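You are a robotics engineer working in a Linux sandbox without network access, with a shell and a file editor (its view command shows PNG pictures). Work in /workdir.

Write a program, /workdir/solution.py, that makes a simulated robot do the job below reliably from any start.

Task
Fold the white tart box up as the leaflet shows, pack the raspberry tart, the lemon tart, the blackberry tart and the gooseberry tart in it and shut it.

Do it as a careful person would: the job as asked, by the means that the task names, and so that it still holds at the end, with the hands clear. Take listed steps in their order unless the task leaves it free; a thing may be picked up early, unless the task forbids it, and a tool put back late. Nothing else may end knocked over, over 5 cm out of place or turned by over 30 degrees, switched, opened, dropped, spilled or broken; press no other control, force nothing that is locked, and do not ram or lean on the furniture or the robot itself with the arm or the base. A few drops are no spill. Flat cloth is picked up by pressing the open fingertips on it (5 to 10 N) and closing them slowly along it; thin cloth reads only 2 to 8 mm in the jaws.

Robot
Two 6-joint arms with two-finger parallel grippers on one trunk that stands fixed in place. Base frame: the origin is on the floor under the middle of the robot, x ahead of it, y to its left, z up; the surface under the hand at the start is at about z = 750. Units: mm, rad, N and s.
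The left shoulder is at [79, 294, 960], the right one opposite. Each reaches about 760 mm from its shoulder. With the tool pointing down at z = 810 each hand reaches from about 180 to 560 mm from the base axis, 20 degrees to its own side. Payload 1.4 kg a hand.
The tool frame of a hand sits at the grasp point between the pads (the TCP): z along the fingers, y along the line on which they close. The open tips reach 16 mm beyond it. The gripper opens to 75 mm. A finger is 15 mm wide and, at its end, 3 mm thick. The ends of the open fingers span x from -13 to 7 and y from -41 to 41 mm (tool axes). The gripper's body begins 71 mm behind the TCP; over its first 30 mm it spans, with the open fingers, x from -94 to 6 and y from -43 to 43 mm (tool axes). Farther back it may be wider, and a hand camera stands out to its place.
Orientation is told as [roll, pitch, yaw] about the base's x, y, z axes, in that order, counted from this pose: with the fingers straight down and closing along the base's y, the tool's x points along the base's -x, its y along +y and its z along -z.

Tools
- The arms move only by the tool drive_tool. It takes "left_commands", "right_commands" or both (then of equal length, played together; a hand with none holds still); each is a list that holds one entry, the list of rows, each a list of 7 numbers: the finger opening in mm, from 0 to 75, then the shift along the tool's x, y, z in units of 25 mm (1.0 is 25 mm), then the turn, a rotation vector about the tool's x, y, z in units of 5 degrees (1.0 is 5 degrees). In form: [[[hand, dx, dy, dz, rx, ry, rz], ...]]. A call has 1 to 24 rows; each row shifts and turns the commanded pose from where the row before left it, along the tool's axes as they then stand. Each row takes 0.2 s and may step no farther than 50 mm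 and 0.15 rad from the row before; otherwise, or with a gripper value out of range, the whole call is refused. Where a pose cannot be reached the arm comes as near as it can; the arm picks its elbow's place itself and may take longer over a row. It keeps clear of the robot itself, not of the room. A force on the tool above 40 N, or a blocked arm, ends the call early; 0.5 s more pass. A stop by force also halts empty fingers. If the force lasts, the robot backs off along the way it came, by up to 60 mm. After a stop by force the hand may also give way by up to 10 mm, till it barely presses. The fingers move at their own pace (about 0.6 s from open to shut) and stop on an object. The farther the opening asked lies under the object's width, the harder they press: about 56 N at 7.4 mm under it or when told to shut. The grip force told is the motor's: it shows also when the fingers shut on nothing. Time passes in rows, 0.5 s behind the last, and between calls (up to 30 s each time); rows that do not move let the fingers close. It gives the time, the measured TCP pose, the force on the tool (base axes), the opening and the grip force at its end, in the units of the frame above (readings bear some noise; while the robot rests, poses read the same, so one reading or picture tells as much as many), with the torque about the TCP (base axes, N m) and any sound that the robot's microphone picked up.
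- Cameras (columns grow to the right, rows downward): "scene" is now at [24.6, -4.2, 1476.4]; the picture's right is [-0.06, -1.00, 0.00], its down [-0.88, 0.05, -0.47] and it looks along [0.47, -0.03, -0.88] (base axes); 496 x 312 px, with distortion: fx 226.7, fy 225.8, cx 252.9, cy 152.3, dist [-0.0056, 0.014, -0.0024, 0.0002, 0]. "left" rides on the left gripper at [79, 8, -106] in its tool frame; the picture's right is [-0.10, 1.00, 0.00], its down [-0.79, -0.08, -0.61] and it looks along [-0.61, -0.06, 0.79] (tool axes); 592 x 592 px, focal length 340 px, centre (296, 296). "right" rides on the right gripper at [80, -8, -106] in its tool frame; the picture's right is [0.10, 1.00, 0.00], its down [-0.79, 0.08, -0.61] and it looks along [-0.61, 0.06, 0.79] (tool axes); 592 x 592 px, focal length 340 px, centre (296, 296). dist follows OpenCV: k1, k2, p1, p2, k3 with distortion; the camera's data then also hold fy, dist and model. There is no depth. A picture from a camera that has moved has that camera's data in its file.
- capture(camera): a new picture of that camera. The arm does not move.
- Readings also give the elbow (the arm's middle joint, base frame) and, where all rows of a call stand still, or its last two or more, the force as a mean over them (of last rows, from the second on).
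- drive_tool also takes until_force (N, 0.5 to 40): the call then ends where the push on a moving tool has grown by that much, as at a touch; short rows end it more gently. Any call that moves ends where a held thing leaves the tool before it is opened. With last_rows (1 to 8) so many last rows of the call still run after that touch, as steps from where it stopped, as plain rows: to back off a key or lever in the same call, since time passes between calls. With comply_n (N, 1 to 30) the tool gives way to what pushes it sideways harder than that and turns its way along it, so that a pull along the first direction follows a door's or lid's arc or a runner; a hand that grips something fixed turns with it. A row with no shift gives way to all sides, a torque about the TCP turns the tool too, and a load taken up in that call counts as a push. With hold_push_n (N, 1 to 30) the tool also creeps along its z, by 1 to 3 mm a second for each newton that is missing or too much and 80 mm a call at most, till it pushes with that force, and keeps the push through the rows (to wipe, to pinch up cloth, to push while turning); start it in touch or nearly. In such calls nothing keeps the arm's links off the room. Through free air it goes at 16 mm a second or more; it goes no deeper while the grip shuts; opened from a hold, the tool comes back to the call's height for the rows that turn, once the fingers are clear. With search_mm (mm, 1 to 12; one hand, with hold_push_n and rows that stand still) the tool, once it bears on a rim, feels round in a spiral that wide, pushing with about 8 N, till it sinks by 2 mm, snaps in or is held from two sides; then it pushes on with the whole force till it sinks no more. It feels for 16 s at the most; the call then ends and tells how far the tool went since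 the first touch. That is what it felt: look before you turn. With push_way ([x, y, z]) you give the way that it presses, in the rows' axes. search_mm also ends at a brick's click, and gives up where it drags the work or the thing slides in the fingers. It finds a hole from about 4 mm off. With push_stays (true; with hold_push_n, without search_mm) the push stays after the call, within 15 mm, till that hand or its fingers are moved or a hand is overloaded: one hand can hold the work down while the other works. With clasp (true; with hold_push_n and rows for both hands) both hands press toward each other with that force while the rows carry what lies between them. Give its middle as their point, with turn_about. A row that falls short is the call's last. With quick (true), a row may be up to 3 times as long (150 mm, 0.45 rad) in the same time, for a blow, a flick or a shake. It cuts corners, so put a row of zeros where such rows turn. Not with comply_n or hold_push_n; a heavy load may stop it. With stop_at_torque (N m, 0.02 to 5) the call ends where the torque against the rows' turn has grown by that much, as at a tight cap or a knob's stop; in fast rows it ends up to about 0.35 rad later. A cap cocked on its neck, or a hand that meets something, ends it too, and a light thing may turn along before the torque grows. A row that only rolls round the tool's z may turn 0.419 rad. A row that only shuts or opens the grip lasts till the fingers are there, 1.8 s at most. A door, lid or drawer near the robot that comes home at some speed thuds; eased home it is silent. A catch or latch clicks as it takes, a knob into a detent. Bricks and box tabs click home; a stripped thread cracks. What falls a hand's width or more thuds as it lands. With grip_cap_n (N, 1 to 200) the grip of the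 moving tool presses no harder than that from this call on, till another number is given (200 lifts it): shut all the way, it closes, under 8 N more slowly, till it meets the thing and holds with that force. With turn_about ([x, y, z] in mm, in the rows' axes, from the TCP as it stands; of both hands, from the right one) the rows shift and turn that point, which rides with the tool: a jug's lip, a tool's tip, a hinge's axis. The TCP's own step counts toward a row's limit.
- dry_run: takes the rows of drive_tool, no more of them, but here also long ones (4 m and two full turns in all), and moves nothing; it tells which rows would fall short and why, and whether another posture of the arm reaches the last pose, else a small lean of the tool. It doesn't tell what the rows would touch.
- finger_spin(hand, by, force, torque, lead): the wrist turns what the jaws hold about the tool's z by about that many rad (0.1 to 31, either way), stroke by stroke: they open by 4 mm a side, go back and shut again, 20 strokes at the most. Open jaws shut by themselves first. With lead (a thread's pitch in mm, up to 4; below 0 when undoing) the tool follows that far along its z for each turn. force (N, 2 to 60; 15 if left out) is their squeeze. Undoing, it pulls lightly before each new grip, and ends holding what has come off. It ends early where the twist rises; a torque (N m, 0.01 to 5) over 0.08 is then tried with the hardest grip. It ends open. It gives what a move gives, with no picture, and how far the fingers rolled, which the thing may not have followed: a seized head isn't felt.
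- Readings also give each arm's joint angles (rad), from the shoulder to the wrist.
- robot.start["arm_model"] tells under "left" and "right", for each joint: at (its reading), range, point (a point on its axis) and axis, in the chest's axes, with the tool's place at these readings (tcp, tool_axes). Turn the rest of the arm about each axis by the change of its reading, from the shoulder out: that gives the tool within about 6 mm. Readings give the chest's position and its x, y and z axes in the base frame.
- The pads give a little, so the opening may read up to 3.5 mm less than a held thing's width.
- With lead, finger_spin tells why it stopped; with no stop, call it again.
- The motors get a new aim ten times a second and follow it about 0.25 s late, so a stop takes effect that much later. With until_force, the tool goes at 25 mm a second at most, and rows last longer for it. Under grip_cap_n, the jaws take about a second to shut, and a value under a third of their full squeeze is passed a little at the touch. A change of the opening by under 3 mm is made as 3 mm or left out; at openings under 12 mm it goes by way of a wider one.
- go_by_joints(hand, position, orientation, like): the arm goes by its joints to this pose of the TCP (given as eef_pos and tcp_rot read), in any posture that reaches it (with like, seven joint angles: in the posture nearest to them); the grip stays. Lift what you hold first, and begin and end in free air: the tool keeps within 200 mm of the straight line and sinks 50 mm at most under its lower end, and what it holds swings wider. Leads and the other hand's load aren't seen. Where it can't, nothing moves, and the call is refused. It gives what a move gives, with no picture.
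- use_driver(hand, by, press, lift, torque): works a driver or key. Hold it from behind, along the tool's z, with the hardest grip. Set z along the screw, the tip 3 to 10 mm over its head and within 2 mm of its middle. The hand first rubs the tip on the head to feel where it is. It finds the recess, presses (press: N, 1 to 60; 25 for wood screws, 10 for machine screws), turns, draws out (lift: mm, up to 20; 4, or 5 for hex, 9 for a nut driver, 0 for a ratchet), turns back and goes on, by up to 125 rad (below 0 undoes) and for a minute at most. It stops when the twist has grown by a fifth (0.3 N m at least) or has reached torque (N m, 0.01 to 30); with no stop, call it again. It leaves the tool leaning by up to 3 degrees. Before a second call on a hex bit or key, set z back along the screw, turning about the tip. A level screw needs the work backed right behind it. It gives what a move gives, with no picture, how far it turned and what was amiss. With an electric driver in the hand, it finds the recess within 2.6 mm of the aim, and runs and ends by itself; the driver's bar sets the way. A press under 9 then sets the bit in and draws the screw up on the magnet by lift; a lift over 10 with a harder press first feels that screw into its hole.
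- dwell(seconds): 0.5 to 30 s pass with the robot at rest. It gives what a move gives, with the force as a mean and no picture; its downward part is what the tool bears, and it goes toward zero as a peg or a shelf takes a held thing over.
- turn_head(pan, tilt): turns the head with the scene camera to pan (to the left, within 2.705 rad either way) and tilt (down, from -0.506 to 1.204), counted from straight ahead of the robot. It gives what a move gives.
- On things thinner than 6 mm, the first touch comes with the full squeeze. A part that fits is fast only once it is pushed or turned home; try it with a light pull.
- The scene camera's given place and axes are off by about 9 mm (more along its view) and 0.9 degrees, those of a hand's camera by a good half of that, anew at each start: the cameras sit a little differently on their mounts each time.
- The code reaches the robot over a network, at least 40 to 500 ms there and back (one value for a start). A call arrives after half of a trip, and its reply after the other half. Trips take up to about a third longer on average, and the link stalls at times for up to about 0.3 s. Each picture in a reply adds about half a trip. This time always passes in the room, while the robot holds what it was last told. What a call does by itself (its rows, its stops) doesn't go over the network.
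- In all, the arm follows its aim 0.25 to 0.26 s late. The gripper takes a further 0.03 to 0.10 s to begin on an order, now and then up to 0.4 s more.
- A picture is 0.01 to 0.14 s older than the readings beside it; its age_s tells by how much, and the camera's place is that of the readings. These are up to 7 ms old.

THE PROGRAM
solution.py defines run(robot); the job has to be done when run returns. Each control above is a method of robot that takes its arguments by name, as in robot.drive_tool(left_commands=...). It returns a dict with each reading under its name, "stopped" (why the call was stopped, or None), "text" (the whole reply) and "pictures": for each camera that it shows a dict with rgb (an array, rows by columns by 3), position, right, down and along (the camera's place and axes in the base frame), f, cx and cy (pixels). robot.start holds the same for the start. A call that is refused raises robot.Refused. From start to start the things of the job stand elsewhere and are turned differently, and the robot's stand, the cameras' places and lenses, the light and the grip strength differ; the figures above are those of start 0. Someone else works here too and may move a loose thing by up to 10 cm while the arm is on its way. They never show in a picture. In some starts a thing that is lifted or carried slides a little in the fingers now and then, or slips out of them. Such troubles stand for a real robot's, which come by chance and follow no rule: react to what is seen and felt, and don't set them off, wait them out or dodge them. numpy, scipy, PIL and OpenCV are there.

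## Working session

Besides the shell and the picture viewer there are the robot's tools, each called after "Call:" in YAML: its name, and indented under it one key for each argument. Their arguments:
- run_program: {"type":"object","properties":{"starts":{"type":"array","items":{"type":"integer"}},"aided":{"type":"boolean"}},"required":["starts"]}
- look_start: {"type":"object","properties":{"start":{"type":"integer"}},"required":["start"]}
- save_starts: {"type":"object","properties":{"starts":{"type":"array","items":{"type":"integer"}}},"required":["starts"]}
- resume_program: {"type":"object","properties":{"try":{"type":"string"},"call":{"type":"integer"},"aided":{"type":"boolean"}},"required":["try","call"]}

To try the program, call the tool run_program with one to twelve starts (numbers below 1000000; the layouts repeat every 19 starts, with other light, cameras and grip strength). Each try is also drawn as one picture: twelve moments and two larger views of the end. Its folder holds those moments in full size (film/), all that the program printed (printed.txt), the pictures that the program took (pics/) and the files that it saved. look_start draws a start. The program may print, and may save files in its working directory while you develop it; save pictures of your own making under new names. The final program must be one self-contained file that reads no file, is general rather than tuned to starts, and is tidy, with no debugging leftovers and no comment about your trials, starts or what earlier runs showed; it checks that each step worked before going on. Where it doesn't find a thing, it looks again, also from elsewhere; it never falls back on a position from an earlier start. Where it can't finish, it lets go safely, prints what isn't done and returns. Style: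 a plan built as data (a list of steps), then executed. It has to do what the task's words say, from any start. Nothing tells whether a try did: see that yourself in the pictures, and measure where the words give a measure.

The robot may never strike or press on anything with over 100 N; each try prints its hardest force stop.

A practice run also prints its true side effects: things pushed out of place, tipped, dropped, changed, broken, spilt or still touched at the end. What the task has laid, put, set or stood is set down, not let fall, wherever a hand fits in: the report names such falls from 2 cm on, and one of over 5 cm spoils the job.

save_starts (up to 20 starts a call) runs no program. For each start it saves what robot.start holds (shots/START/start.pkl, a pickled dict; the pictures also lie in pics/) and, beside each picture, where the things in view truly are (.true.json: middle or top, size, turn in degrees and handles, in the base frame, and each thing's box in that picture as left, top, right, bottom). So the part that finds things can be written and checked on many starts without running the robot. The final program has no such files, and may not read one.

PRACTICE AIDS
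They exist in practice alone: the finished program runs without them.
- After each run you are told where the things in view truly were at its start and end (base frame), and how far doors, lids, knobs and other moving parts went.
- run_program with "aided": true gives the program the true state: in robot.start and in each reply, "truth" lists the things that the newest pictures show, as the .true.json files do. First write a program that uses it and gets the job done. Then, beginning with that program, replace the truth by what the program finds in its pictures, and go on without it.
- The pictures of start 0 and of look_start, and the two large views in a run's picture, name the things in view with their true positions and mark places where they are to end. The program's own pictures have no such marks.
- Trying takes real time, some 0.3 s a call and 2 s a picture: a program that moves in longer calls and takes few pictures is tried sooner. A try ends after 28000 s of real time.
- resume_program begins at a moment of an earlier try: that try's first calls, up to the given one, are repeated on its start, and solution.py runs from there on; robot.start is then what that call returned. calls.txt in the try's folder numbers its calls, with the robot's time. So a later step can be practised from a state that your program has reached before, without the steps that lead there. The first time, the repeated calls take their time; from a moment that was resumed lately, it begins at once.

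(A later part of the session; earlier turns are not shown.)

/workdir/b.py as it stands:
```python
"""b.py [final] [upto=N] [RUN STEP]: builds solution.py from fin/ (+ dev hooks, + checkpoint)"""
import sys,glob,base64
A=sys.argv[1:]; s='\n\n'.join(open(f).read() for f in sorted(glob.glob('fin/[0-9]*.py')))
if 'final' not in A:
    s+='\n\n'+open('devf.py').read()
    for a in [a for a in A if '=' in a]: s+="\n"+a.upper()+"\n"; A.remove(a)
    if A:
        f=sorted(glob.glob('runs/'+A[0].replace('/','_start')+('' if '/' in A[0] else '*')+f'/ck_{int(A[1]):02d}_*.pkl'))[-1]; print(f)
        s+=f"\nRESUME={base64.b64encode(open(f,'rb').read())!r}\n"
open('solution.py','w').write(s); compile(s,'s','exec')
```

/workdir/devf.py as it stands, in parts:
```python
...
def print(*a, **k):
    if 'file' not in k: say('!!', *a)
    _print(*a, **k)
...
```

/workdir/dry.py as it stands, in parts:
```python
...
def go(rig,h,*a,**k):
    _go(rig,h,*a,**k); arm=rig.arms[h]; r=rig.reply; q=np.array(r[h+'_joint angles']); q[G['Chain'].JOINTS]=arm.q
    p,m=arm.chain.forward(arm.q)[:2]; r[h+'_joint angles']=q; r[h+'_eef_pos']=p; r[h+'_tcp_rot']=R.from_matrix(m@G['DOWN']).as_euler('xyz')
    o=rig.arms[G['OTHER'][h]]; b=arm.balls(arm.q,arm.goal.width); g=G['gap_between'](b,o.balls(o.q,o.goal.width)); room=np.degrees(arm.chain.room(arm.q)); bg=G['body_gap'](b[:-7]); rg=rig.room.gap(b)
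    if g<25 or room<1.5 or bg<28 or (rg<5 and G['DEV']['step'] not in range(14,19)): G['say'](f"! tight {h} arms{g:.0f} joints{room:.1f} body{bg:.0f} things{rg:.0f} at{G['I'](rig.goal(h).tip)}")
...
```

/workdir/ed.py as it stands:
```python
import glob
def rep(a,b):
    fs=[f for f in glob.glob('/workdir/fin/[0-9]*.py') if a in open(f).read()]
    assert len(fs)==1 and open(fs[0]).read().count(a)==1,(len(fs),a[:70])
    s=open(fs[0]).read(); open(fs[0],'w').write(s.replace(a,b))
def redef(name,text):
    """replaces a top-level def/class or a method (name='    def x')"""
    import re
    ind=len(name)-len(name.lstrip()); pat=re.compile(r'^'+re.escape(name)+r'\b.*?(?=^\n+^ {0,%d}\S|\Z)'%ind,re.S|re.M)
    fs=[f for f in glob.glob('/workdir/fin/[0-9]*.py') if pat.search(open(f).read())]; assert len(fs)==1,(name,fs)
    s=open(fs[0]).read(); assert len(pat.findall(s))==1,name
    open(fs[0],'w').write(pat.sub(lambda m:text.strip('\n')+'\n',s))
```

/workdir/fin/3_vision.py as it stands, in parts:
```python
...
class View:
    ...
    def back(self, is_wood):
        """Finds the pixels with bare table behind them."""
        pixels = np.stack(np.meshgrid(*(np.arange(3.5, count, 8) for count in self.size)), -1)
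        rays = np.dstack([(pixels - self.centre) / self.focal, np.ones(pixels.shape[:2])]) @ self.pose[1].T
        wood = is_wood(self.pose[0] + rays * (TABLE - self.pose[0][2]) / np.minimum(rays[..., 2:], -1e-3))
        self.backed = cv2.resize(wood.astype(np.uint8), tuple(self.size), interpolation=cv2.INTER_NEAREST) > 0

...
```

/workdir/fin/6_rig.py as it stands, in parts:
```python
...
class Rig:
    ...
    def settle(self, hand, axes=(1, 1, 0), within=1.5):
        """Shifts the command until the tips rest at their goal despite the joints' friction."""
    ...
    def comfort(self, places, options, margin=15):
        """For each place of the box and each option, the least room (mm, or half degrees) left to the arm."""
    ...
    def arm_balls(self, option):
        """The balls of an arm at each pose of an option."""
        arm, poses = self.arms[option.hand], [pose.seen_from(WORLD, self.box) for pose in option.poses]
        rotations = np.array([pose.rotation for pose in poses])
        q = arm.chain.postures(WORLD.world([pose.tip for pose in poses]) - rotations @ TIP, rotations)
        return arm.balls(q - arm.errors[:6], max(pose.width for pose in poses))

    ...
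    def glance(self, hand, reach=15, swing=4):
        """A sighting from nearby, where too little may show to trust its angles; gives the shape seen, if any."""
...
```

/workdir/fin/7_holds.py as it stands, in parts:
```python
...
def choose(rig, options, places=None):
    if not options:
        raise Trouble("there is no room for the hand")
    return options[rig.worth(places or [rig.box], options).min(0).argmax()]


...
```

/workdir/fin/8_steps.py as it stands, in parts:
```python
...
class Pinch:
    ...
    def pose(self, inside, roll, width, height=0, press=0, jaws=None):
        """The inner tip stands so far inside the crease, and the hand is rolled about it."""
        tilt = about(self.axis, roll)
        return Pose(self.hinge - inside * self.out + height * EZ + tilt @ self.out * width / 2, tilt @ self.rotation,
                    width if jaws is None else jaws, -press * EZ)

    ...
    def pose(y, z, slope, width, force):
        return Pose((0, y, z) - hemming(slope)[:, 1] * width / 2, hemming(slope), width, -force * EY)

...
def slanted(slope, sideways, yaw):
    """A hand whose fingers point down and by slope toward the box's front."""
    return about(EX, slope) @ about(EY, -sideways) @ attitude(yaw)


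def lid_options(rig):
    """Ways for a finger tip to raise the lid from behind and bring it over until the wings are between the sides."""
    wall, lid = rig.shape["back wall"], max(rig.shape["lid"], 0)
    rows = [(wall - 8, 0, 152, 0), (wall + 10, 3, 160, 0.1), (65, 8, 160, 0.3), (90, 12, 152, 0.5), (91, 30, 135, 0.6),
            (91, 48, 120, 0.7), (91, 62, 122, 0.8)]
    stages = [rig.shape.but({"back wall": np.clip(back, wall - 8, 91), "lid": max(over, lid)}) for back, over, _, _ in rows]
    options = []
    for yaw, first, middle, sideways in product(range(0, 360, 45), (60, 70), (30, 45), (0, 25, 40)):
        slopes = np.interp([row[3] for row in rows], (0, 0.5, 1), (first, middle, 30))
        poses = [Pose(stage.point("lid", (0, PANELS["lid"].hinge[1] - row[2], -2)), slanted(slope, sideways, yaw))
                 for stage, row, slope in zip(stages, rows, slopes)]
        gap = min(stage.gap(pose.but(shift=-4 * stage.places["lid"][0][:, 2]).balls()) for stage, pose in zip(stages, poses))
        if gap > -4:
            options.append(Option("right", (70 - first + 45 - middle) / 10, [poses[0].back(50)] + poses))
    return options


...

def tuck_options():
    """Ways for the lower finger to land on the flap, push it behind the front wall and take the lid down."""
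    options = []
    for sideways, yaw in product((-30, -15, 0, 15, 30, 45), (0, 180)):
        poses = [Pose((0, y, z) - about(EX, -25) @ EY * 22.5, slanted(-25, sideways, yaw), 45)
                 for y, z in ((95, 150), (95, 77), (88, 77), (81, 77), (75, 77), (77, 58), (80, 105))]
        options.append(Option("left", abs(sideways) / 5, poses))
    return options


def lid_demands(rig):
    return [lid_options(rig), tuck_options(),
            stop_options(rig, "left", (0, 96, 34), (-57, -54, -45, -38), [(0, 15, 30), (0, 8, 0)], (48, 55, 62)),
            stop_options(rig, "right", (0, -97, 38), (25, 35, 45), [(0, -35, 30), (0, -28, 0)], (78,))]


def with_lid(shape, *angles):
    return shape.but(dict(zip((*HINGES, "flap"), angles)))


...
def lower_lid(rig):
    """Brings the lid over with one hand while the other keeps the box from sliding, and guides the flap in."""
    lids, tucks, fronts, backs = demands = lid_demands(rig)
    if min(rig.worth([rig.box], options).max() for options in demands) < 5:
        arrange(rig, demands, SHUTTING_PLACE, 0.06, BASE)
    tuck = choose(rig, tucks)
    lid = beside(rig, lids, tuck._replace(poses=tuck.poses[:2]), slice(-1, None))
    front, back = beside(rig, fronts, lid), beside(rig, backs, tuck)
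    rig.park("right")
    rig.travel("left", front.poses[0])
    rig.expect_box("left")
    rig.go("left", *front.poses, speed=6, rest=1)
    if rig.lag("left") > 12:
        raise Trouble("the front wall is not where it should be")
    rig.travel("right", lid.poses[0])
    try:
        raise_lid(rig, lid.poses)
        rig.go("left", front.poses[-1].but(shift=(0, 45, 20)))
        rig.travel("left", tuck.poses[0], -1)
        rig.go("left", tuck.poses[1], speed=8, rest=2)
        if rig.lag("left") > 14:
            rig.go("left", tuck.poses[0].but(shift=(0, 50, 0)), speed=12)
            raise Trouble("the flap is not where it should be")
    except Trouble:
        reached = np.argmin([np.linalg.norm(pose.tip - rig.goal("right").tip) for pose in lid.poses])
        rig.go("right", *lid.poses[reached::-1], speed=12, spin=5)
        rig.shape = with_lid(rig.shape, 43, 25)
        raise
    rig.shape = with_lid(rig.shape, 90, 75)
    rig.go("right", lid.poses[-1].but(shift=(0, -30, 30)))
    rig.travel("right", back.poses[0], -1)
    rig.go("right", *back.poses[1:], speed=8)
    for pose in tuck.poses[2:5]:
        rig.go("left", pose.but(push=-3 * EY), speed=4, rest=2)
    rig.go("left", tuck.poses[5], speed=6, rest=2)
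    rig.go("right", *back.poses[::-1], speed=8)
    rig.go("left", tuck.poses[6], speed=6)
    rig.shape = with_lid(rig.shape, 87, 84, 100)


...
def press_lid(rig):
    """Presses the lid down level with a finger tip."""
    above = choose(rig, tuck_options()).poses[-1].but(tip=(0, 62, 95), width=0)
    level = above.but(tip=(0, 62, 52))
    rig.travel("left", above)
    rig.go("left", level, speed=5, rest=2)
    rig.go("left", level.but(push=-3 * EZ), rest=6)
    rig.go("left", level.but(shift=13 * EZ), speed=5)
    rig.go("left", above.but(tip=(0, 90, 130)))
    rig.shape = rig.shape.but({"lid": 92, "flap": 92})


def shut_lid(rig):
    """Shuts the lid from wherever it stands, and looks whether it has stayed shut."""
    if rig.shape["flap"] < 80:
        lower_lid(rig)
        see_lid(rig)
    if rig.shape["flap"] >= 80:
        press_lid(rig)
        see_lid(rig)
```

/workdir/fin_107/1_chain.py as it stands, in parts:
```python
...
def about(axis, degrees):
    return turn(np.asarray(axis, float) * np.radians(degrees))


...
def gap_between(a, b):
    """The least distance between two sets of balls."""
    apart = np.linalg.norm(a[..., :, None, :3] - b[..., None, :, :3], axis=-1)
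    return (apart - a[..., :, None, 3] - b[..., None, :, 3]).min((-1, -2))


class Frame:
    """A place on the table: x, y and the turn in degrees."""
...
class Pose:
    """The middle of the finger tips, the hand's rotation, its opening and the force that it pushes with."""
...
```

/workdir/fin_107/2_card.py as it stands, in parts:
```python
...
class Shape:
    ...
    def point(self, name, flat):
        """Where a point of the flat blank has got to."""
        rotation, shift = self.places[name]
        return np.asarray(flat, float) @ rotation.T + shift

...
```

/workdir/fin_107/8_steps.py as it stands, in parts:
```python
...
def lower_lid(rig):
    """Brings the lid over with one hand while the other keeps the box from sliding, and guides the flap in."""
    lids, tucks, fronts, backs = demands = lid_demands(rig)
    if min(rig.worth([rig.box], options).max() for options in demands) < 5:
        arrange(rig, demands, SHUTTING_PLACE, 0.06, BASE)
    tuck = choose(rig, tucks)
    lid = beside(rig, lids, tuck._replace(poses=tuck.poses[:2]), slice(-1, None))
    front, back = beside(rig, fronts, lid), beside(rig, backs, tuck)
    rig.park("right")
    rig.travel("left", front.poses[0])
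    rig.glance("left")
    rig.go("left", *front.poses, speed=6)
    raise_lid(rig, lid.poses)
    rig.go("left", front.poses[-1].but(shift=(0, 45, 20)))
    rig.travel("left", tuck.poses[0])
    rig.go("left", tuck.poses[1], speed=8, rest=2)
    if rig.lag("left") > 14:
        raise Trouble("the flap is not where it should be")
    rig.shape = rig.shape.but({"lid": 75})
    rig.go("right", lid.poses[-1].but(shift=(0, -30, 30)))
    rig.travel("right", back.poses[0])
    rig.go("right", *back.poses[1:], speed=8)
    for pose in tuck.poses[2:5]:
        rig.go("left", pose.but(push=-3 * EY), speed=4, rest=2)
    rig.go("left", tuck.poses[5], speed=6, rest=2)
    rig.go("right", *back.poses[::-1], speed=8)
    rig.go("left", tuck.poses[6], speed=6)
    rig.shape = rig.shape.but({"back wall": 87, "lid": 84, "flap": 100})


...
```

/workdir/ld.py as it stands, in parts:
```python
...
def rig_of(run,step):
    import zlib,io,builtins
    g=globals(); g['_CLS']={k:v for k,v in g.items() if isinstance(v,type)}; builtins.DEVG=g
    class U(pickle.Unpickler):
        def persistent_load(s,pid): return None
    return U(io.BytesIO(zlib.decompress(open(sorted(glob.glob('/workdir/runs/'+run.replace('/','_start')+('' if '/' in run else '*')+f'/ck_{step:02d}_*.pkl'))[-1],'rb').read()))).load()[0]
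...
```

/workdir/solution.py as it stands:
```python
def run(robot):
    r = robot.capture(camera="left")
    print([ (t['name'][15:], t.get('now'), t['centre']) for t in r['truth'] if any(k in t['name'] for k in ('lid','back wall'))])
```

```bash
cd /workdir; cat > e4.py <<'E'
from ed import *
redef('def tuck_options','''
def tuck_options(rig):
    """Ways for one finger to land on the flap and fold it behind the front wall, and for the other to take the lid down."""
    rest = min(rig.shape["flap"], 70)
    stages = (90, 62, rest), (87, 73, rest), (90, 71, 76), (90, 72, 90), (90, 72, 104), (90, 80, 97)
    spots = [with_lid(rig.shape, *angles).point("flap", PANELS["flap"].hinge * [0, 1, 0] - 24 * EY) for angles in stages]
    spots = [spots[0] + 25 * EZ, *spots, (0, 80, 57), (0, 90, 56), (0, 95, 100)]
    slopes, pushes = [-30] * 7 + [-12, 3, 0], (0, 0, 0, 2, 4, 5, 4, 2, 0, 0)
    return [Option("left", abs(sideways) / 5,
                   [Pose(spot - about(EX, slope) @ EY * 30, slanted(slope, sideways, yaw), 60, -push * EY)
                    for spot, slope, push in zip(spots, slopes, pushes)])
            for sideways, yaw in product((-30, -15, 0, 15, 30, 45), (0, 180))]
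''')
rep('return [lid_options(rig), tuck_options(),','return [lid_options(rig), tuck_options(rig),')
rep('choose(rig, tuck_options()).poses','choose(rig, tuck_options(rig)).poses')
rep('tuck._replace(poses=tuck.poses[:2])','tuck._replace(poses=tuck.poses[:3])')
rep('''        rig.go("left", tuck.poses[1], speed=8, rest=2)
''','''        rig.glance("left")
        rig.go("left", tuck.poses[0], rest=1)
        rig.settle("left", (1, 1, 1))
        rig.go("left", *tuck.poses[1:3], speed=6, rest=2)
''')
rep('''    for pose in tuck.poses[2:5]:
        rig.go("left", pose.but(push=-3 * EY), speed=4, rest=2)
    rig.go("left", tuck.poses[5], speed=6, rest=2)
    rig.go("right", *back.poses[::-1], speed=8)
    rig.go("left", tuck.poses[6], speed=6)
    rig.shape = with_lid(rig.shape, 87, 84, 100)
''','''    rig.go("left", *tuck.poses[3:5], speed=3, rest=2)
    rig.shape = with_lid(rig.shape, 90, 72, 90)
    rig.glance("left", 10, 3)
    rig.go("left", tuck.poses[5], speed=3, rest=1)
    rig.settle("left", (0, 1, 1))
    rig.go("left", *tuck.poses[6:9], speed=3, spin=3, rest=8)
    rig.go("right", *back.poses[::-1], speed=8)
    rig.go("left", tuck.poses[9], speed=6)
    rig.shape = with_lid(rig.shape, 88, 92, 92)
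''')
rep('rig.shape = with_lid(rig.shape, 90, 75)','rig.shape = with_lid(rig.shape, 87, 73)')
rep('''    if rig.shape["flap"] >= 80:
        press_lid''','''    if rig.shape["flap"] >= 80 and sum(rig.shape[hinge] for hinge in HINGES) < 175:
        press_lid''')
E
python3 e4.py; python3 dry.py 108 19 | tail; python3 b.py tries=1 split=3 108 19
```

```text
== 19 shut the lid #480 t1212
* choose left comfort48 cost0 z[0,0,-100] x[-100,0,0] at[0,65,100]
* beside right comfort23 cost0 z[64,45,-62] x[-54,84,5] at[0,16,109] gap21
* beside left comfort25 cost3 z[0,-84,-54] x[0,54,-84] at[0,96,34] gap95
* beside right comfort62 cost0 z[0,42,-91] x[0,-91,-42] at[0,-97,38] gap49
! travel share right 0.56
! tight left arms18 joints58.8 body169 things123 at[0,63,112]
!! The box is folded, packed and shut.
== end #508 t1298
 cpu 1
runs/108_start9/ck_19_480.pkl
```

Call:
resume_program:
  try: "108_start9"
  call: 480
  aided: true

```text
start 9: the program ran to its end; ended at 1310 s after 39 calls; force stops 0; side effects: none; picture: runs/110_start9/film.png
truly, at the start (base frame, mm): white tart box middle [456.0, -169.0, 751.0], turned -167.0 degrees; raspberry tart middle [505.0, 133.0, 763.0], turned 88.0 degrees; lemon tart middle [508.0, 219.0, 763.0], turned 88.0 degrees; blackberry tart middle [419.0, 136.0, 763.0], turned 88.0 degrees; gooseberry tart middle [422.0, 222.0, 763.0], turned 88.0 degrees; white tart box right front ear middle [321.0, -80.0, 751.0], turned to -0.0 degrees (shut 90.0, open 0.0); white tart box right side middle [348.0, -195.0, 751.0], turned to 0.0 degrees (shut 90.0, open 0.0); white tart box front wall middle [429.0, -56.0, 751.0], turned to -0.0 degrees (shut 90.0, open 0.0); white tart box wall top middle [423.0, -29.0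, 751.0], turned to -0.0 degrees (shut 90.0, open 0.0); white tart box inner wall middle [417.0, -2.0, 751.0], turned to 0.0 degrees (shut 90.0, open 0.0); white tart box left front ear middle [537.0, -29.0, 751.0], turned to -0.0 degrees (shut 90.0, open 0.0); white tart box right back ear middle [374.0, -307.0, 751.0], turned to 0.0 degrees (shut 90.0, open 0.0); white tart box left side middle [564.0, -144.0, 751.0], turned to 0.0 degrees (shut 90.0, open 0.0); white tart box back wall middle [482.0, -282.0, 751.0], turned to -0.0 degrees (shut 90.0, open 0.0); small baking sheet middle [463.0, 177.0, 755.0], turned 88.0 degrees; white tart box left back ear middle [590.0, -257.0, 751.0], turned to 0.0 degrees (shut 90.0, open 0.0)
truly, at the end (base frame, mm): white tart box middle [358.0, -74.0, 751.0], turned -175.0 degrees; white tart box right back ear middle [307.0, -167.0, 776.0], turned to 89.5 degrees (shut 90.0, open 0.0); white tart box back wall middle [366.0, -166.0, 776.0], turned to 87.5 degrees (shut 90.0, open 0.0); small baking sheet middle [463.0, 178.0, 755.0], turned 88.0 degrees; white tart box right lid wing middle [279.0, -85.0, 781.0], turned to 98.6 degrees (shut 90.0, open 0.0); white tart box right side middle [272.0, -82.0, 776.0], turned to 90.5 degrees (shut 90.0, open 0.0); white tart box lid middle [358.0, -81.0, 800.0], turned to 92.8 degrees (shut 90.0, open 0.0); white tart box wall top middle [349.0, 14.0, 801.0], turned to 80.7 degrees (shut 90.0, open 0.0); white tart box right front ear middle [293.0, 9.0, 776.0], turned to 89.6 degrees (shut 90.0, open 0.0); white tart box front wall middle [349.0, 18.0, 776.0], turned to 89.5 degrees (shut 90.0, open 0.0); white tart box inner wall middle [350.0, 11.0, 777.0], turned to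 98.4 degrees (shut 90.0, open 0.0); white tart box lid flap middle [350.0, 6.0, 780.0], turned to 86.9 degrees (shut 90.0, open 0.0)
truly, parts that move: white tart box right front ear turns from 90 (shut) to 0 (open) degrees: -0 at the start, -0 to 89.6 on the way, 89.6 at the end; white tart box right side turns from 90 (shut) to 0 (open) degrees: 0 at the start, 0 to 90.6 on the way, 90.5 at the end; white tart box front wall turns from 90 (shut) to 0 (open) degrees: -0 at the start, -0 to 89.5 on the way, 89.5 at the end; white tart box wall top turns from 90 (shut) to 0 (open) degrees: -0 at the start, -0 to 80.7 on the way, 80.7 at the end; white tart box inner wall turns from 90 (shut) to 0 (open) degrees: 0 at the start, 0 to 98.4 on the way, 98.4 at the end; white tart box left front ear turns from 90 (shut) to 0 (open) degrees: -0 at the start, -0 to -0 on the way, -0 at the end; white tart box right back ear turns from 90 (shut) to 0 (open) degrees: 0 at the start, 0 to 89.6 on the way, 89.5 at the end; white tart box left side turns from 90 (shut) to 0 (open) degrees: 0 at the start, 0 to 91.6 on the way, 91.5 at the end
The box is folded, packed and shut.
```

```bash
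cd /workdir; cp -r fin fin_110; ./N 110 481 530 | sed 's/FBe8[78] FFe90 //; s/IW98 NBe8[78] NFe90 //; s/ WT81//; s/FS92 FW90 //; s/NS9[0-2] //' | cut -c1-140
```

```text
#481 r g[-176,-320,180] e[5,-4,1] w75 G0 F[3,-2,2] B[356,-73,6] BW31 FL53 FWg100 IW98 LID-2 NBe87 NFe90 NW99
#482 l g[0,111,64] e[-3,2,-3] w50 G0 F[0,1,2]
= #483 hand r25 share1.00 len576 moved[-2,4,1] err[7,16,2] cam[0,0,-2] FS=98/92 BW=19/31
#484 l g[0,96,34] e[3,0,-2] w50 G0 F[-3,3,2]
! travel share right 0.58
#486 r g[-32,-316,85] e[0,-2,1] w0 G37 F[0,-5,-4]
#488 r g[0,-64,200] e[2,-4,1] w0 G37 F[1,-2,-2] LID11
#489 r g[0,-24,168] e[1,-3,1] w0 G38 F[-1,-1,4] B[356,-71,6] LID30
#490 r g[0,-3,132] e[1,-3,2] w0 G37 F[0,-2,5] LID48
#491 r g[0,16,109] e[2,-4,2] w0 G37 F[-3,-2,3] LID62
#492 l g[0,141,54] e[6,0,-4] w50 G0 F[2,-2,-2] LID61
#493 l g[0,57,162] e[4,0,-1] w60 G0 F[-4,3,-2] BW90
= #494 hand r15 share1.00 len496 moved[1,-2,-1] err[7,12,1] cam[0,0,0] FS=98/92
#495 l g[0,57,162] e[4,2,-3] w60 G0 F[-5,4,-1]
#496 l g[0,57,162] e[-1,1,-2] w60 G0 F[5,-3,0]
#497 l g[0,57,162] e[1,-1,0] w60 G0 F[-2,3,-1]
#498 l g[0,63,112] e[0,1,1] w60 G0 F[0,0,3] FL60 LID70
#499 r g[0,-14,139] e[7,-2,6] w0 G37 F[-1,0,-2]
#501 r g[0,-132,68] e[1,-4,2] w50 G0 F[-5,0,0] FBe90 NBe90
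#502 r g[0,-97,38] e[1,-3,3] w50 G0 F[-4,0,1]
#503 l g[0,60,103] e[-1,0,1] w60 G0 F[1,2,3] BW87 FL70 LID75
#504 l g[0,56,97] e[3,-4,3] w60 G2 F[-5,8,2] B[357,-72,5] BW86 FBe89 FL89 LID77 NBe89
= #505 hand r10 share0.86 len644 moved[-1,-1,0] err[5,12,2] cam[0,0,0]
#506 l g[0,50,95] e[4,-5,4] w60 G2 F[-4,8,3] FL112 LID76
#507 l g[0,50,95] e[4,-4,0] w60 G2 F[1,2,1] LID78
#508 l g[0,50,95] e[5,-3,1] w60 G1 F[4,0,1] B[358,-73,5] FL111
#509 l g[0,56,72] e[4,-1,3] w60 G1 F[1,2,2] BW87 FBe90 FL96 LID84
#510 l g[0,51,63] e[4,0,0] w60 G1 F[-3,7,1] B[358,-74,5] FL94 LID85
#511 l g[0,60,54] e[1,2,0] w60 G0 F[-1,2,2] BW88 FL87 LID93 NBe90
#512 r g[0,-132,68] e[2,-3,1] w50 G0 F[0,0,-3]
#513 l g[0,65,100] e[1,5,-2] w60 G0 F[5,-6,-1]
#514 l g[-72,474,180] e[0,-1,-4] w75 G0 F[2,1,1]
#515 r g[-175,-320,180] e[2,-5,1] w75 G0 F[3,-1,1]
#517 r g[-108,-61,150] e[-1,-6,1] w75 G0 F[2,2,2]
= #518 hand r45 share0.92 len1460 moved[-5,-4,0] err[3,8,2] cam[0,0,-2] BW=93/88 LID=88/93
* see_lid [93,88,92]
!! The box is folded, packed and shut.
#519 r g[-171,-315,180] e[2,-4,0] w75 G0 F[-3,1,-2]
== end #519 t1310
```

View /workdir/runs/110_start9/film.png

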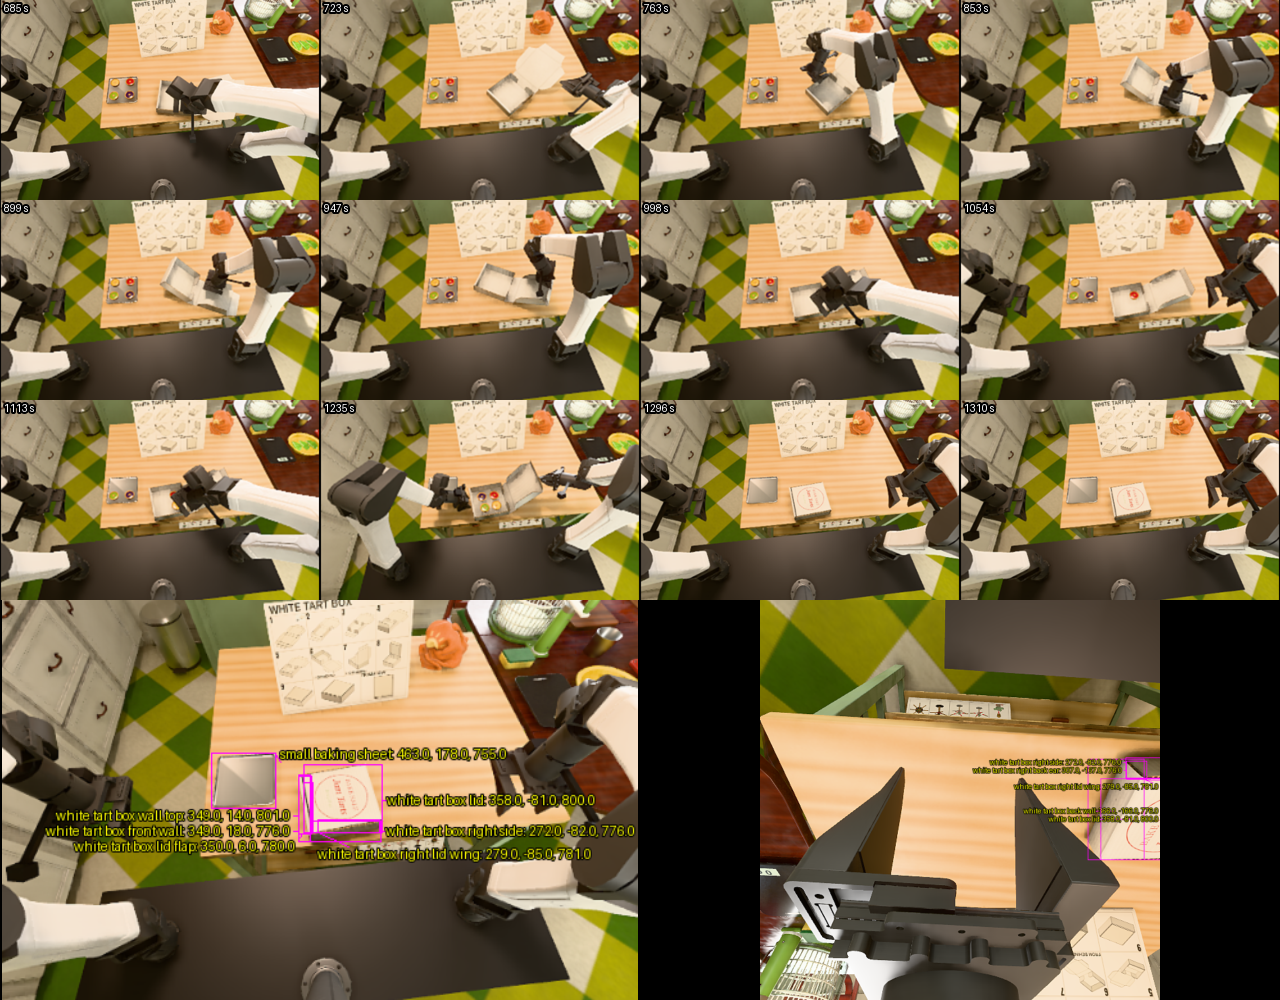

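```bash
cd /workdir; cat > t_gap.py <<'E'
from ld import *
rig=rig_of('108',19); rig.other_shapes=[]
for place in ((365,-60,8),(410,-130,0),(410,-155,-16),(380,-100,0)):
    rig.box=Frame(*place); lids,tucks=lid_options(rig),tuck_options(rig)
    cl=rig.comfort([rig.box],lids)[0]; ct=rig.comfort([rig.box],tucks)[0]; out=[]
    for t,c in zip(tucks,ct):
        if c<8: continue
        tb=rig.arm_balls(t)[:3].reshape(-1,4)
        for l,d in zip(lids,cl):
            if d>8: out.append((round(gap_between(rig.arm_balls(l)[-1],tb)),round(c),round(d),t.cost,l.cost,(t.poses[0].rotation[:,[2,0]].T*100).round().astype(int).tolist(),(l.poses[-1].rotation[:,[2,0]].T*100).round().astype(int).tolist()))
    print(place,len(out)); [print(' ',o) for o in sorted(out)[::-1][:12:3]]
E
python3 t_gap.py
```

```text
(365, -60, 8) 28
  (21, 72, 13, 3.0, 2.5, [[26, -48, -84], [-97, -13, -22]], [[64, 38, -66], [-54, 84, -4]])
  (21, 72, 13, 3.0, 0.0, [[26, -48, -84], [-97, -13, -22]], [[64, 45, -62], [-54, 84, 5]])
  (21, 48, 13, 0.0, 1.0, [[0, -50, -87], [-100, 0, 0]], [[64, 45, -62], [-54, 84, 5]])
  (21, 39, 13, 6.0, 0.0, [[50, -43, -75], [-87, -25, -43]], [[64, 45, -62], [-54, 84, 5]])
(410, -130, 0) 15
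  (21, 88, 28, 6.0, 1.0, [[50, -43, -75], [-87, -25, -43]], [[64, 45, -62], [-54, 84, 5]])
  (21, 47, 28, 3.0, 1.5, [[26, -48, -84], [-97, -13, -22]], [[64, 38, -66], [-54, 84, -4]])
  (20, 47, 10, 3.0, 2.5, [[26, -48, -84], [-97, -13, -22]], [[42, 45, -78], [0, 87, 50]])
  (13, 67, 28, 9.0, 1.0, [[71, -35, -61], [-71, -35, -61]], [[64, 45, -62], [-54, 84, 5]])
(410, -155, -16) 4
  (21, 87, 23, 6.0, 1.0, [[50, -43, -75], [-87, -25, -43]], [[42, 53, -73], [-64, 75, 17]])
  (20, 87, 23, 6.0, 2.5, [[50, -43, -75], [-87, -25, -43]], [[42, 45, -78], [-64, 76, 9]])
(380, -100, 0) 24
  (21, 67, 43, 3.0, 2.5, [[26, -48, -84], [-97, -13, -22]], [[64, 38, -66], [-54, 84, -4]])
  (21, 67, 30, 3.0, 0.0, [[26, -48, -84], [-97, -13, -22]], [[64, 45, -62], [-54, 84, 5]])
  (21, 59, 43, 6.0, 1.0, [[50, -43, -75], [-87, -25, -43]], [[64, 45, -62], [-54, 84, 5]])
  (21, 24, 43, 0.0, 2.5, [[0, -50, -87], [-100, 0, 0]], [[64, 38, -66], [-54, 84, -4]])
```

```bash
cd /workdir; python3 - <<'E'
from ed import *
rep('(91, 48, 120, 0.7), (91, 62, 122, 0.8)]','(91, 48, 115, 0.7), (91, 62, 106, 0.8)]')
rep('stage.point("lid", (0, PANELS["lid"].hinge[1] - row[2], -2))','stage.point("lid", (-25 * row[3], PANELS["lid"].hinge[1] - row[2], -2))')
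rep('(0, 0, 0, 2, 4, 5, 4, 2, 0, 0)','(0, 0, 0, 1.5, 3, 4, 3, 2, 0, 0)')
E
python3 t_gap.py | cut -c1-30 | head -12; mkdir -p dry; (for n in 0 1 2 4 5 7 8 10 11 12 13 15 16 17 18; do Q=1 nice -n 15 python3 dry.py L$n 0 > dry/$n.txt 2>&1; done > /dev/null 2>&1 &) ; python3 b.py tries=4
```

```text
(365, -60, 8) 28
  (42, 72, 13, 3.0, 1.0, [[26,
  (42, 48, 13, 0.0, 1.5, [[0, 
  (42, 13, 13, 3.0, 2.5, [[-26
  (42, 13, 13, 3.0, 0.0, [[-26
(410, -130, 0) 18
  (42, 47, 28, 3.0, 1.0, [[26,
  (41, 88, 28, 6.0, 1.0, [[50,
  (41, 47, 28, 3.0, 1.5, [[26,
  (35, 88, 28, 6.0, 2.5, [[50,
(410, -155, -16) 4
  (40, 89, 23, 9.0, 1.0, [[71,
```

Call:
run_program:
  starts: [0,1,2,5]
  aided: true

```text
start 0: the program ran to its end; ended at 1301 s after 499 calls; force stops 0; side effects: none; picture: runs/111_start0/film.png
truly, at the start (base frame, mm): white tart box middle [444.0, -156.0, 751.0], turned 166.0 degrees; raspberry tart middle [341.0, 183.0, 763.0], turned -32.0 degrees; white tart box inside top [444.0, -158.0, 753.0], turned 166.0 degrees; lemon tart middle [415.0, 138.0, 763.0], turned -32.0 degrees; blackberry tart middle [386.0, 256.0, 763.0], turned -32.0 degrees; gooseberry tart middle [460.0, 211.0, 763.0], turned -32.0 degrees; white tart box right side middle [336.0, -129.0, 751.0], turned to 0.0 degrees (shut 90.0, open 0.0); small baking sheet middle [401.0, 197.0, 755.0], turned -32.0 degrees; white tart box right front ear middle [365.0, -16.0, 751.0], turned to -0.0 degrees (shut 90.0, open 0.0); white tart box right back ear middle [309.0, -242.0, 751.0], turned to 0.0 degrees (shut 90.0, open 0.0); white tart box front wall middle [472.0, -44.0, 751.0], turned to -0.0 degrees (shut 90.0, open 0.0); white tart box wall top middle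 [479.0, -17.0, 751.0], turned to -0.0 degrees (shut 90.0, open 0.0); white tart box inner wall middle [486.0, 10.0, 751.0], turned to 0.0 degrees (shut 90.0, open 0.0); white tart box back wall middle [416.0, -269.0, 751.0], turned to -0.0 degrees (shut 90.0, open 0.0); white tart box left side middle [552.0, -183.0, 751.0], turned to 0.0 degrees (shut 90.0, open 0.0); white tart box left front ear middle [580.0, -69.0, 751.0], turned to -0.0 degrees (shut 90.0, open 0.0)
truly, at the end (base frame, mm): white tart box middle [437.0, -135.0, 751.0], turned 170.0 degrees; blackberry tart middle [477.0, -105.0, 762.0], turned -33.0 degrees; gooseberry tart middle [407.0, -99.0, 762.0], turned -94.0 degrees; white tart box right back ear middle [364.0, -213.0, 776.0], turned to 89.4 degrees (shut 90.0, open 0.0); white tart box back wall middle [421.0, -227.0, 776.0], turned to 86.9 degrees (shut 90.0, open 0.0); small baking sheet middle [402.0, 198.0, 755.0], turned -32.0 degrees; white tart box right lid wing middle [359.0, -125.0, 793.0], turned to 100.7 degrees (shut 90.0, open 0.0); white tart box right side middle [352.0, -121.0, 776.0], turned to 90.2 degrees (shut 90.0, open 0.0); white tart box lid middle [435.0, -143.0, 811.0], turned to 86.0 degrees (shut 90.0, open 0.0); white tart box left side middle [522.0, -149.0, 776.0], turned to 90.5 degrees (shut 90.0, open 0.0); white tart box lid flap middle [450.0, -57.0, 802.0], turned to 90.9 degrees (shut 90.0, open 0.0); white tart box right front ear middle [395.0, -38.0, 776.0], turned to 89.6 degrees (shut 90.0, open 0.0); white tart box wall top middle [451.0, -48.0, 801.0], turned to 80.1 degrees (shut 90.0, open 0.0); white tart box inner wall middle [451.0, -51.0, 778.0], turned to 98.9 degrees (shut 90.0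, open 0.0); white tart box front wall middle [452.0, -44.0, 776.0], turned to 89.5 degrees (shut 90.0, open 0.0)
truly, parts that move: white tart box right side turns from 90 (shut) to 0 (open) degrees: 0 at the start, 0 to 148.6 on the way, 90.2 at the end; white tart box right front ear turns from 90 (shut) to 0 (open) degrees: -0 at the start, -29.2 to 140.4 on the way, 89.6 at the end; white tart box right back ear turns from 90 (shut) to 0 (open) degrees: 0 at the start, -29.8 to 148.7 on the way, 89.4 at the end; white tart box front wall turns from 90 (shut) to 0 (open) degrees: -0 at the start, -2.1 to 90.6 on the way, 89.5 at the end; white tart box wall top turns from 90 (shut) to 0 (open) degrees: -0 at the start, -0.1 to 113 on the way, 80.1 at the end; white tart box inner wall turns from 90 (shut) to 0 (open) degrees: 0 at the start, 0 to 108 on the way, 98.9 at the end; white tart box back wall turns from 90 (shut) to 0 (open) degrees: -0 at the start, -2.1 to 90.5 on the way, 86.9 at the end; white tart box left side turns from 90 (shut) to 0 (open) degrees: 0 at the start, 0 to 150.9 on the way, 90.5 at the end
fold the flap in: the box is not where it should be
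shut the lid: the left arm is in the robot's own way
The box is folded, packed and shut.

start 1: the program ran to its end; ended at 462 s after 184 calls; force stops 0; side effects: tart box inner is still touched; picture: runs/111_start1/film.png
truly, at the start (base frame, mm): white tart box middle [386.0, -235.0, 751.0], turned -152.0 degrees; raspberry tart middle [450.0, 44.0, 763.0], turned 65.0 degrees; white tart box inside top [387.0, -237.0, 753.0], turned -152.0 degrees; lemon tart middle [486.0, 122.0, 763.0], turned 65.0 degrees; blackberry tart middle [372.0, 80.0, 763.0], turned 65.0 degrees; gooseberry tart middle [408.0, 158.0, 763.0], turned 65.0 degrees; white tart box front wall middle [331.0, -133.0, 751.0], turned to -0.0 degrees (shut 90.0, open 0.0); white tart box wall top middle [318.0, -108.0, 751.0], turned to -0.0 degrees (shut 90.0, open 0.0); white tart box inner wall middle [305.0, -84.0, 751.0], turned to 0.0 degrees (shut 90.0, open 0.0); white tart box right front ear middle [233.0, -184.0, 751.0], turned to -0.0 degrees (shut 90.0, open 0.0); white tart box left front ear middle [429.0, -79.0, 751.0], turned to -0.0 degrees (shut 90.0, open 0.0); white tart box right side middle [288.0, -288.0, 751.0], turned to 0.0 degrees (shut 90.0, open 0.0); white tart box left side middle [484.0, -183.0, 751.0], turned to 0.0 degrees (shut 90.0, open 0.0); white tart box back wall middle [441.0, -338.0, 751.0], turned to -0.0 degrees (shut 90.0, open 0.0); white tart box right back ear middle [343.0, -390.0, 751.0], turned to 0.0 degrees (shut 90.0, open 0.0); small baking sheet middle [429.0, 101.0, 755.0], turned 65.0 degrees
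truly, at the end (base frame, mm): white tart box middle [377.0, -195.0, 752.0], turned -165.0 degrees; raspberry tart middle [462.0, 73.0, 763.0], turned 69.0 degrees; white tart box inside top [378.0, -196.0, 753.0], turned -165.0 degrees; lemon tart middle [492.0, 153.0, 763.0], turned 69.0 degrees; blackberry tart middle [381.0, 103.0, 763.0], turned 69.0 degrees; gooseberry tart middle [412.0, 184.0, 763.0], turned 70.0 degrees; white tart box inner wall middle [332.0, -29.0, 751.0], turned to 0.0 degrees (shut 90.0, open 0.0); white tart box wall top middle [339.0, -56.0, 751.0], turned to -0.0 degrees (shut 90.0, open 0.0); white tart box front wall middle [347.0, -83.0, 752.0], turned to -0.0 degrees (shut 90.0, open 0.0); white tart box right front ear middle [255.0, -108.0, 776.0], turned to -15.0 degrees (shut 90.0, open 0.0); white tart box left front ear middle [439.0, -57.0, 776.0], turned to -16.2 degrees (shut 90.0, open 0.0); small baking sheet middle [437.0, 129.0, 755.0], turned 70.0 degrees; white tart box right side middle [293.0, -218.0, 776.0], turned to 87.4 degrees (shut 90.0, open 0.0); white tart box left side middle [462.0, -172.0, 776.0], turned to 88.0 degrees (shut 90.0, open 0.0); white tart box right back ear middle [316.0, -330.0, 776.0], turned to -15.3 degrees (shut 90.0, open 0.0); white tart box right lid wing middle [341.0, -444.0, 752.0], turned to 0.4 degrees (shut 90.0, open 0.0)
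truly, parts that move: white tart box front wall turns from 90 (shut) to 0 (open) degrees: -0 at the start, -0 to 0.6 on the way, -0 at the end; white tart box wall top turns from 90 (shut) to 0 (open) degrees: -0 at the start, -0 to -0 on the way, -0 at the end; white tart box inner wall turns from 90 (shut) to 0 (open) degrees: 0 at the start, 0 to 0 on the way, 0 at the end; white tart box right front ear turns from 90 (shut) to 0 (open) degrees: -0 at the start, -31.8 to 0.2 on the way, -15 at the end; white tart box left front ear turns from 90 (shut) to 0 (open) degrees: -0 at the start, -34.4 to -0 on the way, -16.2 at the end; white tart box right side turns from 90 (shut) to 0 (open) degrees: 0 at the start, 0 to 149.1 on the way, 87.4 at the end; white tart box left side turns from 90 (shut) to 0 (open) degrees: 0 at the start, 0 to 149.7 on the way, 88 at the end; white tart box back wall turns from 90 (shut) to 0 (open) degrees: -0 at the start, -0.9 to 0.1 on the way, -0 at the end
stand the other side up: the box is not where it should be
turn the four ears in: the left arm is in the robot's own way
turn the four ears in: the left arm is in the robot's own way
turn the four ears in: the left arm is in the robot's own way

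start 2: the program ran to its end; ended at 489 s after 193 calls; force stops 0; side effects: none; picture: runs/111_start2/film.png
truly, at the start (base frame, mm): white tart box middle [430.0, -143.0, 751.0], turned 162.0 degrees; raspberry tart middle [474.0, 174.0, 763.0], turned 87.0 degrees; white tart box inside top [429.0, -145.0, 753.0], turned 162.0 degrees; lemon tart middle [478.0, 260.0, 763.0], turned 87.0 degrees; blackberry tart middle [388.0, 179.0, 763.0], turned 87.0 degrees; gooseberry tart middle [392.0, 265.0, 763.0], turned 87.0 degrees; white tart box right side middle [324.0, -110.0, 751.0], turned to 0.0 degrees (shut 90.0, open 0.0); small baking sheet middle [433.0, 219.0, 755.0], turned 87.0 degrees; white tart box right front ear middle [359.0, 2.0, 751.0], turned to -0.0 degrees (shut 90.0, open 0.0); white tart box right back ear middle [289.0, -220.0, 751.0], turned to 0.0 degrees (shut 90.0, open 0.0); white tart box front wall middle [465.0, -32.0, 751.0], turned to -0.0 degrees (shut 90.0, open 0.0); white tart box back wall middle [395.0, -254.0, 751.0], turned to -0.0 degrees (shut 90.0, open 0.0); white tart box wall top middle [473.0, -6.0, 751.0], turned to -0.0 degrees (shut 90.0, open 0.0); white tart box inner wall middle [481.0, 21.0, 751.0], turned to 0.0 degrees (shut 90.0, open 0.0); white tart box left side middle [536.0, -176.0, 751.0], turned to 0.0 degrees (shut 90.0, open 0.0); white tart box right lid wing middle [264.0, -333.0, 751.0], turned to 0.0 degrees (shut 90.0, open 0.0)
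truly, at the end (base frame, mm): white tart box middle [307.0, -274.0, 752.0], turned -179.0 degrees; raspberry tart middle [474.0, 174.0, 763.0], turned 87.0 degrees; white tart box inside top [307.0, -276.0, 753.0], turned -179.0 degrees; lemon tart middle [478.0, 260.0, 763.0], turned 87.0 degrees; white tart box inner wall middle [305.0, -102.0, 751.0], turned to 0.0 degrees (shut 90.0, open 0.0); white tart box wall top middle [305.0, -130.0, 752.0], turned to -0.0 degrees (shut 90.0, open 0.0); white tart box front wall middle [306.0, -158.0, 752.0], turned to 0.0 degrees (shut 90.0, open 0.0); white tart box right front ear middle [211.0, -158.0, 776.0], turned to -14.8 degrees (shut 90.0, open 0.0); white tart box left front ear middle [402.0, -157.0, 776.0], turned to -18.5 degrees (shut 90.0, open 0.0); white tart box right back ear middle [214.0, -390.0, 776.0], turned to -15.4 degrees (shut 90.0, open 0.0); white tart box right side middle [220.0, -275.0, 776.0], turned to 88.2 degrees (shut 90.0, open 0.0); white tart box left side middle [394.0, -273.0, 776.0], turned to 88.9 degrees (shut 90.0, open 0.0); white tart box back wall middle [308.0, -390.0, 751.0], turned to -0.0 degrees (shut 90.0, open 0.0); white tart box right lid wing middle [208.0, -506.0, 752.0], turned to 0.0 degrees (shut 90.0, open 0.0); white tart box lid middle [309.0, -501.0, 751.0], turned to 0.0 degrees (shut 90.0, open 0.0); white tart box left back ear middle [404.0, -387.0, 776.0], turned to -18.8 degrees (shut 90.0, open 0.0)
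truly, parts that move: white tart box right side turns from 90 (shut) to 0 (open) degrees: 0 at the start, 0 to 149.1 on the way, 88.2 at the end; white tart box right front ear turns from 90 (shut) to 0 (open) degrees: -0 at the start, -31.8 to -0 on the way, -14.8 at the end; white tart box right back ear turns from 90 (shut) to 0 (open) degrees: 0 at the start, -32.4 to 0 on the way, -15.4 at the end; white tart box front wall turns from 90 (shut) to 0 (open) degrees: -0 at the start, -0 to 0.9 on the way, 0 at the end; white tart box back wall turns from 90 (shut) to 0 (open) degrees: -0 at the start, -1 to 0.1 on the way, -0 at the end; white tart box wall top turns from 90 (shut) to 0 (open) degrees: -0 at the start, -0.1 to -0 on the way, -0 at the end; white tart box inner wall turns from 90 (shut) to 0 (open) degrees: 0 at the start, 0 to 0 on the way, 0 at the end; white tart box left side turns from 90 (shut) to 0 (open) degrees: 0 at the start, 0 to 150.5 on the way, 88.9 at the end
turn the four ears in: the left arm is in the robot's own way
turn the four ears in: the left arm is in the robot's own way
turn the four ears in: the left arm is in the robot's own way
turn the four ears in: the left arm is in the robot's own way

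start 5: the program ran to its end; ended at 1344 s after 515 calls; force stops 1, the hardest at 40 N; side effects: none; picture: runs/111_start5/film.png
truly, at the start (base frame, mm): white tart box middle [442.0, -164.0, 751.0], turned 163.0 degrees; raspberry tart middle [537.0, 98.0, 763.0], turned 66.0 degrees; white tart box inside top [442.0, -166.0, 753.0], turned 163.0 degrees; lemon tart middle [571.0, 177.0, 763.0], turned 66.0 degrees; blackberry tart middle [458.0, 132.0, 763.0], turned 66.0 degrees; gooseberry tart middle [492.0, 211.0, 763.0], turned 66.0 degrees; white tart box right side middle [336.0, -132.0, 751.0], turned to 0.0 degrees (shut 90.0, open 0.0); white tart box right front ear middle [371.0, -19.0, 751.0], turned to -0.0 degrees (shut 90.0, open 0.0); white tart box right back ear middle [302.0, -242.0, 751.0], turned to 0.0 degrees (shut 90.0, open 0.0); white tart box front wall middle [477.0, -53.0, 751.0], turned to -0.0 degrees (shut 90.0, open 0.0); white tart box wall top middle [485.0, -26.0, 751.0], turned to -0.0 degrees (shut 90.0, open 0.0); white tart box back wall middle [408.0, -275.0, 751.0], turned to -0.0 degrees (shut 90.0, open 0.0); white tart box inner wall middle [493.0, 0.0, 751.0], turned to 0.0 degrees (shut 90.0, open 0.0); white tart box left side middle [549.0, -197.0, 751.0], turned to 0.0 degrees (shut 90.0, open 0.0); white tart box right lid wing middle [278.0, -355.0, 751.0], turned to 0.0 degrees (shut 90.0, open 0.0); white tart box left front ear middle [583.0, -85.0, 751.0], turned to -0.0 degrees (shut 90.0, open 0.0)
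truly, at the end (base frame, mm): white tart box middle [396.0, -33.0, 751.0], turned -178.0 degrees; white tart box right back ear middle [341.0, -124.0, 775.0], turned to 89.5 degrees (shut 90.0, open 0.0); white tart box back wall middle [399.0, -126.0, 776.0], turned to 87.2 degrees (shut 90.0, open 0.0); white tart box right lid wing middle [317.0, -40.0, 788.0], turned to 99.0 degrees (shut 90.0, open 0.0); white tart box right side middle [310.0, -37.0, 776.0], turned to 91.5 degrees (shut 90.0, open 0.0); white tart box right front ear middle [336.0, 53.0, 775.0], turned to 89.6 degrees (shut 90.0, open 0.0); white tart box lid middle [396.0, -41.0, 806.0], turned to 88.9 degrees (shut 90.0, open 0.0); white tart box wall top middle [392.0, 55.0, 801.0], turned to 79.8 degrees (shut 90.0, open 0.0); white tart box front wall middle [392.0, 58.0, 776.0], turned to 89.5 degrees (shut 90.0, open 0.0); white tart box lid flap middle [393.0, 47.0, 792.0], turned to 89.7 degrees (shut 90.0, open 0.0); small baking sheet middle [515.0, 155.0, 755.0], turned 66.0 degrees; white tart box inner wall middle [392.0, 51.0, 778.0], turned to 99.2 degrees (shut 90.0, open 0.0)
truly, parts that move: white tart box right side turns from 90 (shut) to 0 (open) degrees: 0 at the start, 0 to 147.5 on the way, 91.5 at the end; white tart box right front ear turns from 90 (shut) to 0 (open) degrees: -0 at the start, -27.4 to 138.7 on the way, 89.6 at the end; white tart box right back ear turns from 90 (shut) to 0 (open) degrees: 0 at the start, -27.8 to 148.1 on the way, 89.5 at the end; white tart box front wall turns from 90 (shut) to 0 (open) degrees: -0 at the start, -2.1 to 90.5 on the way, 89.5 at the end; white tart box wall top turns from 90 (shut) to 0 (open) degrees: -0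 at the start, -0.2 to 105.5 on the way, 79.8 at the end; white tart box back wall turns from 90 (shut) to 0 (open) degrees: -0 at the start, -2.1 to 90.5 on the way, 87.2 at the end; white tart box inner wall turns from 90 (shut) to 0 (open) degrees: 0 at the start, 0 to 110.6 on the way, 99.2 at the end; white tart box left side turns from 90 (shut) to 0 (open) degrees: 0 at the start, 0 to 151 on the way, 90 at the end
stand the other side up: stopped in row 22 (right hand): the force on the tool passed its limit at 40 N (the readings are from after the stop); the commanded pose is now the measured one
fold the flap in: the box is not where it should be
pack the blackberry tart: the blackberry tart has moved
The box is folded, packed and shut.
```

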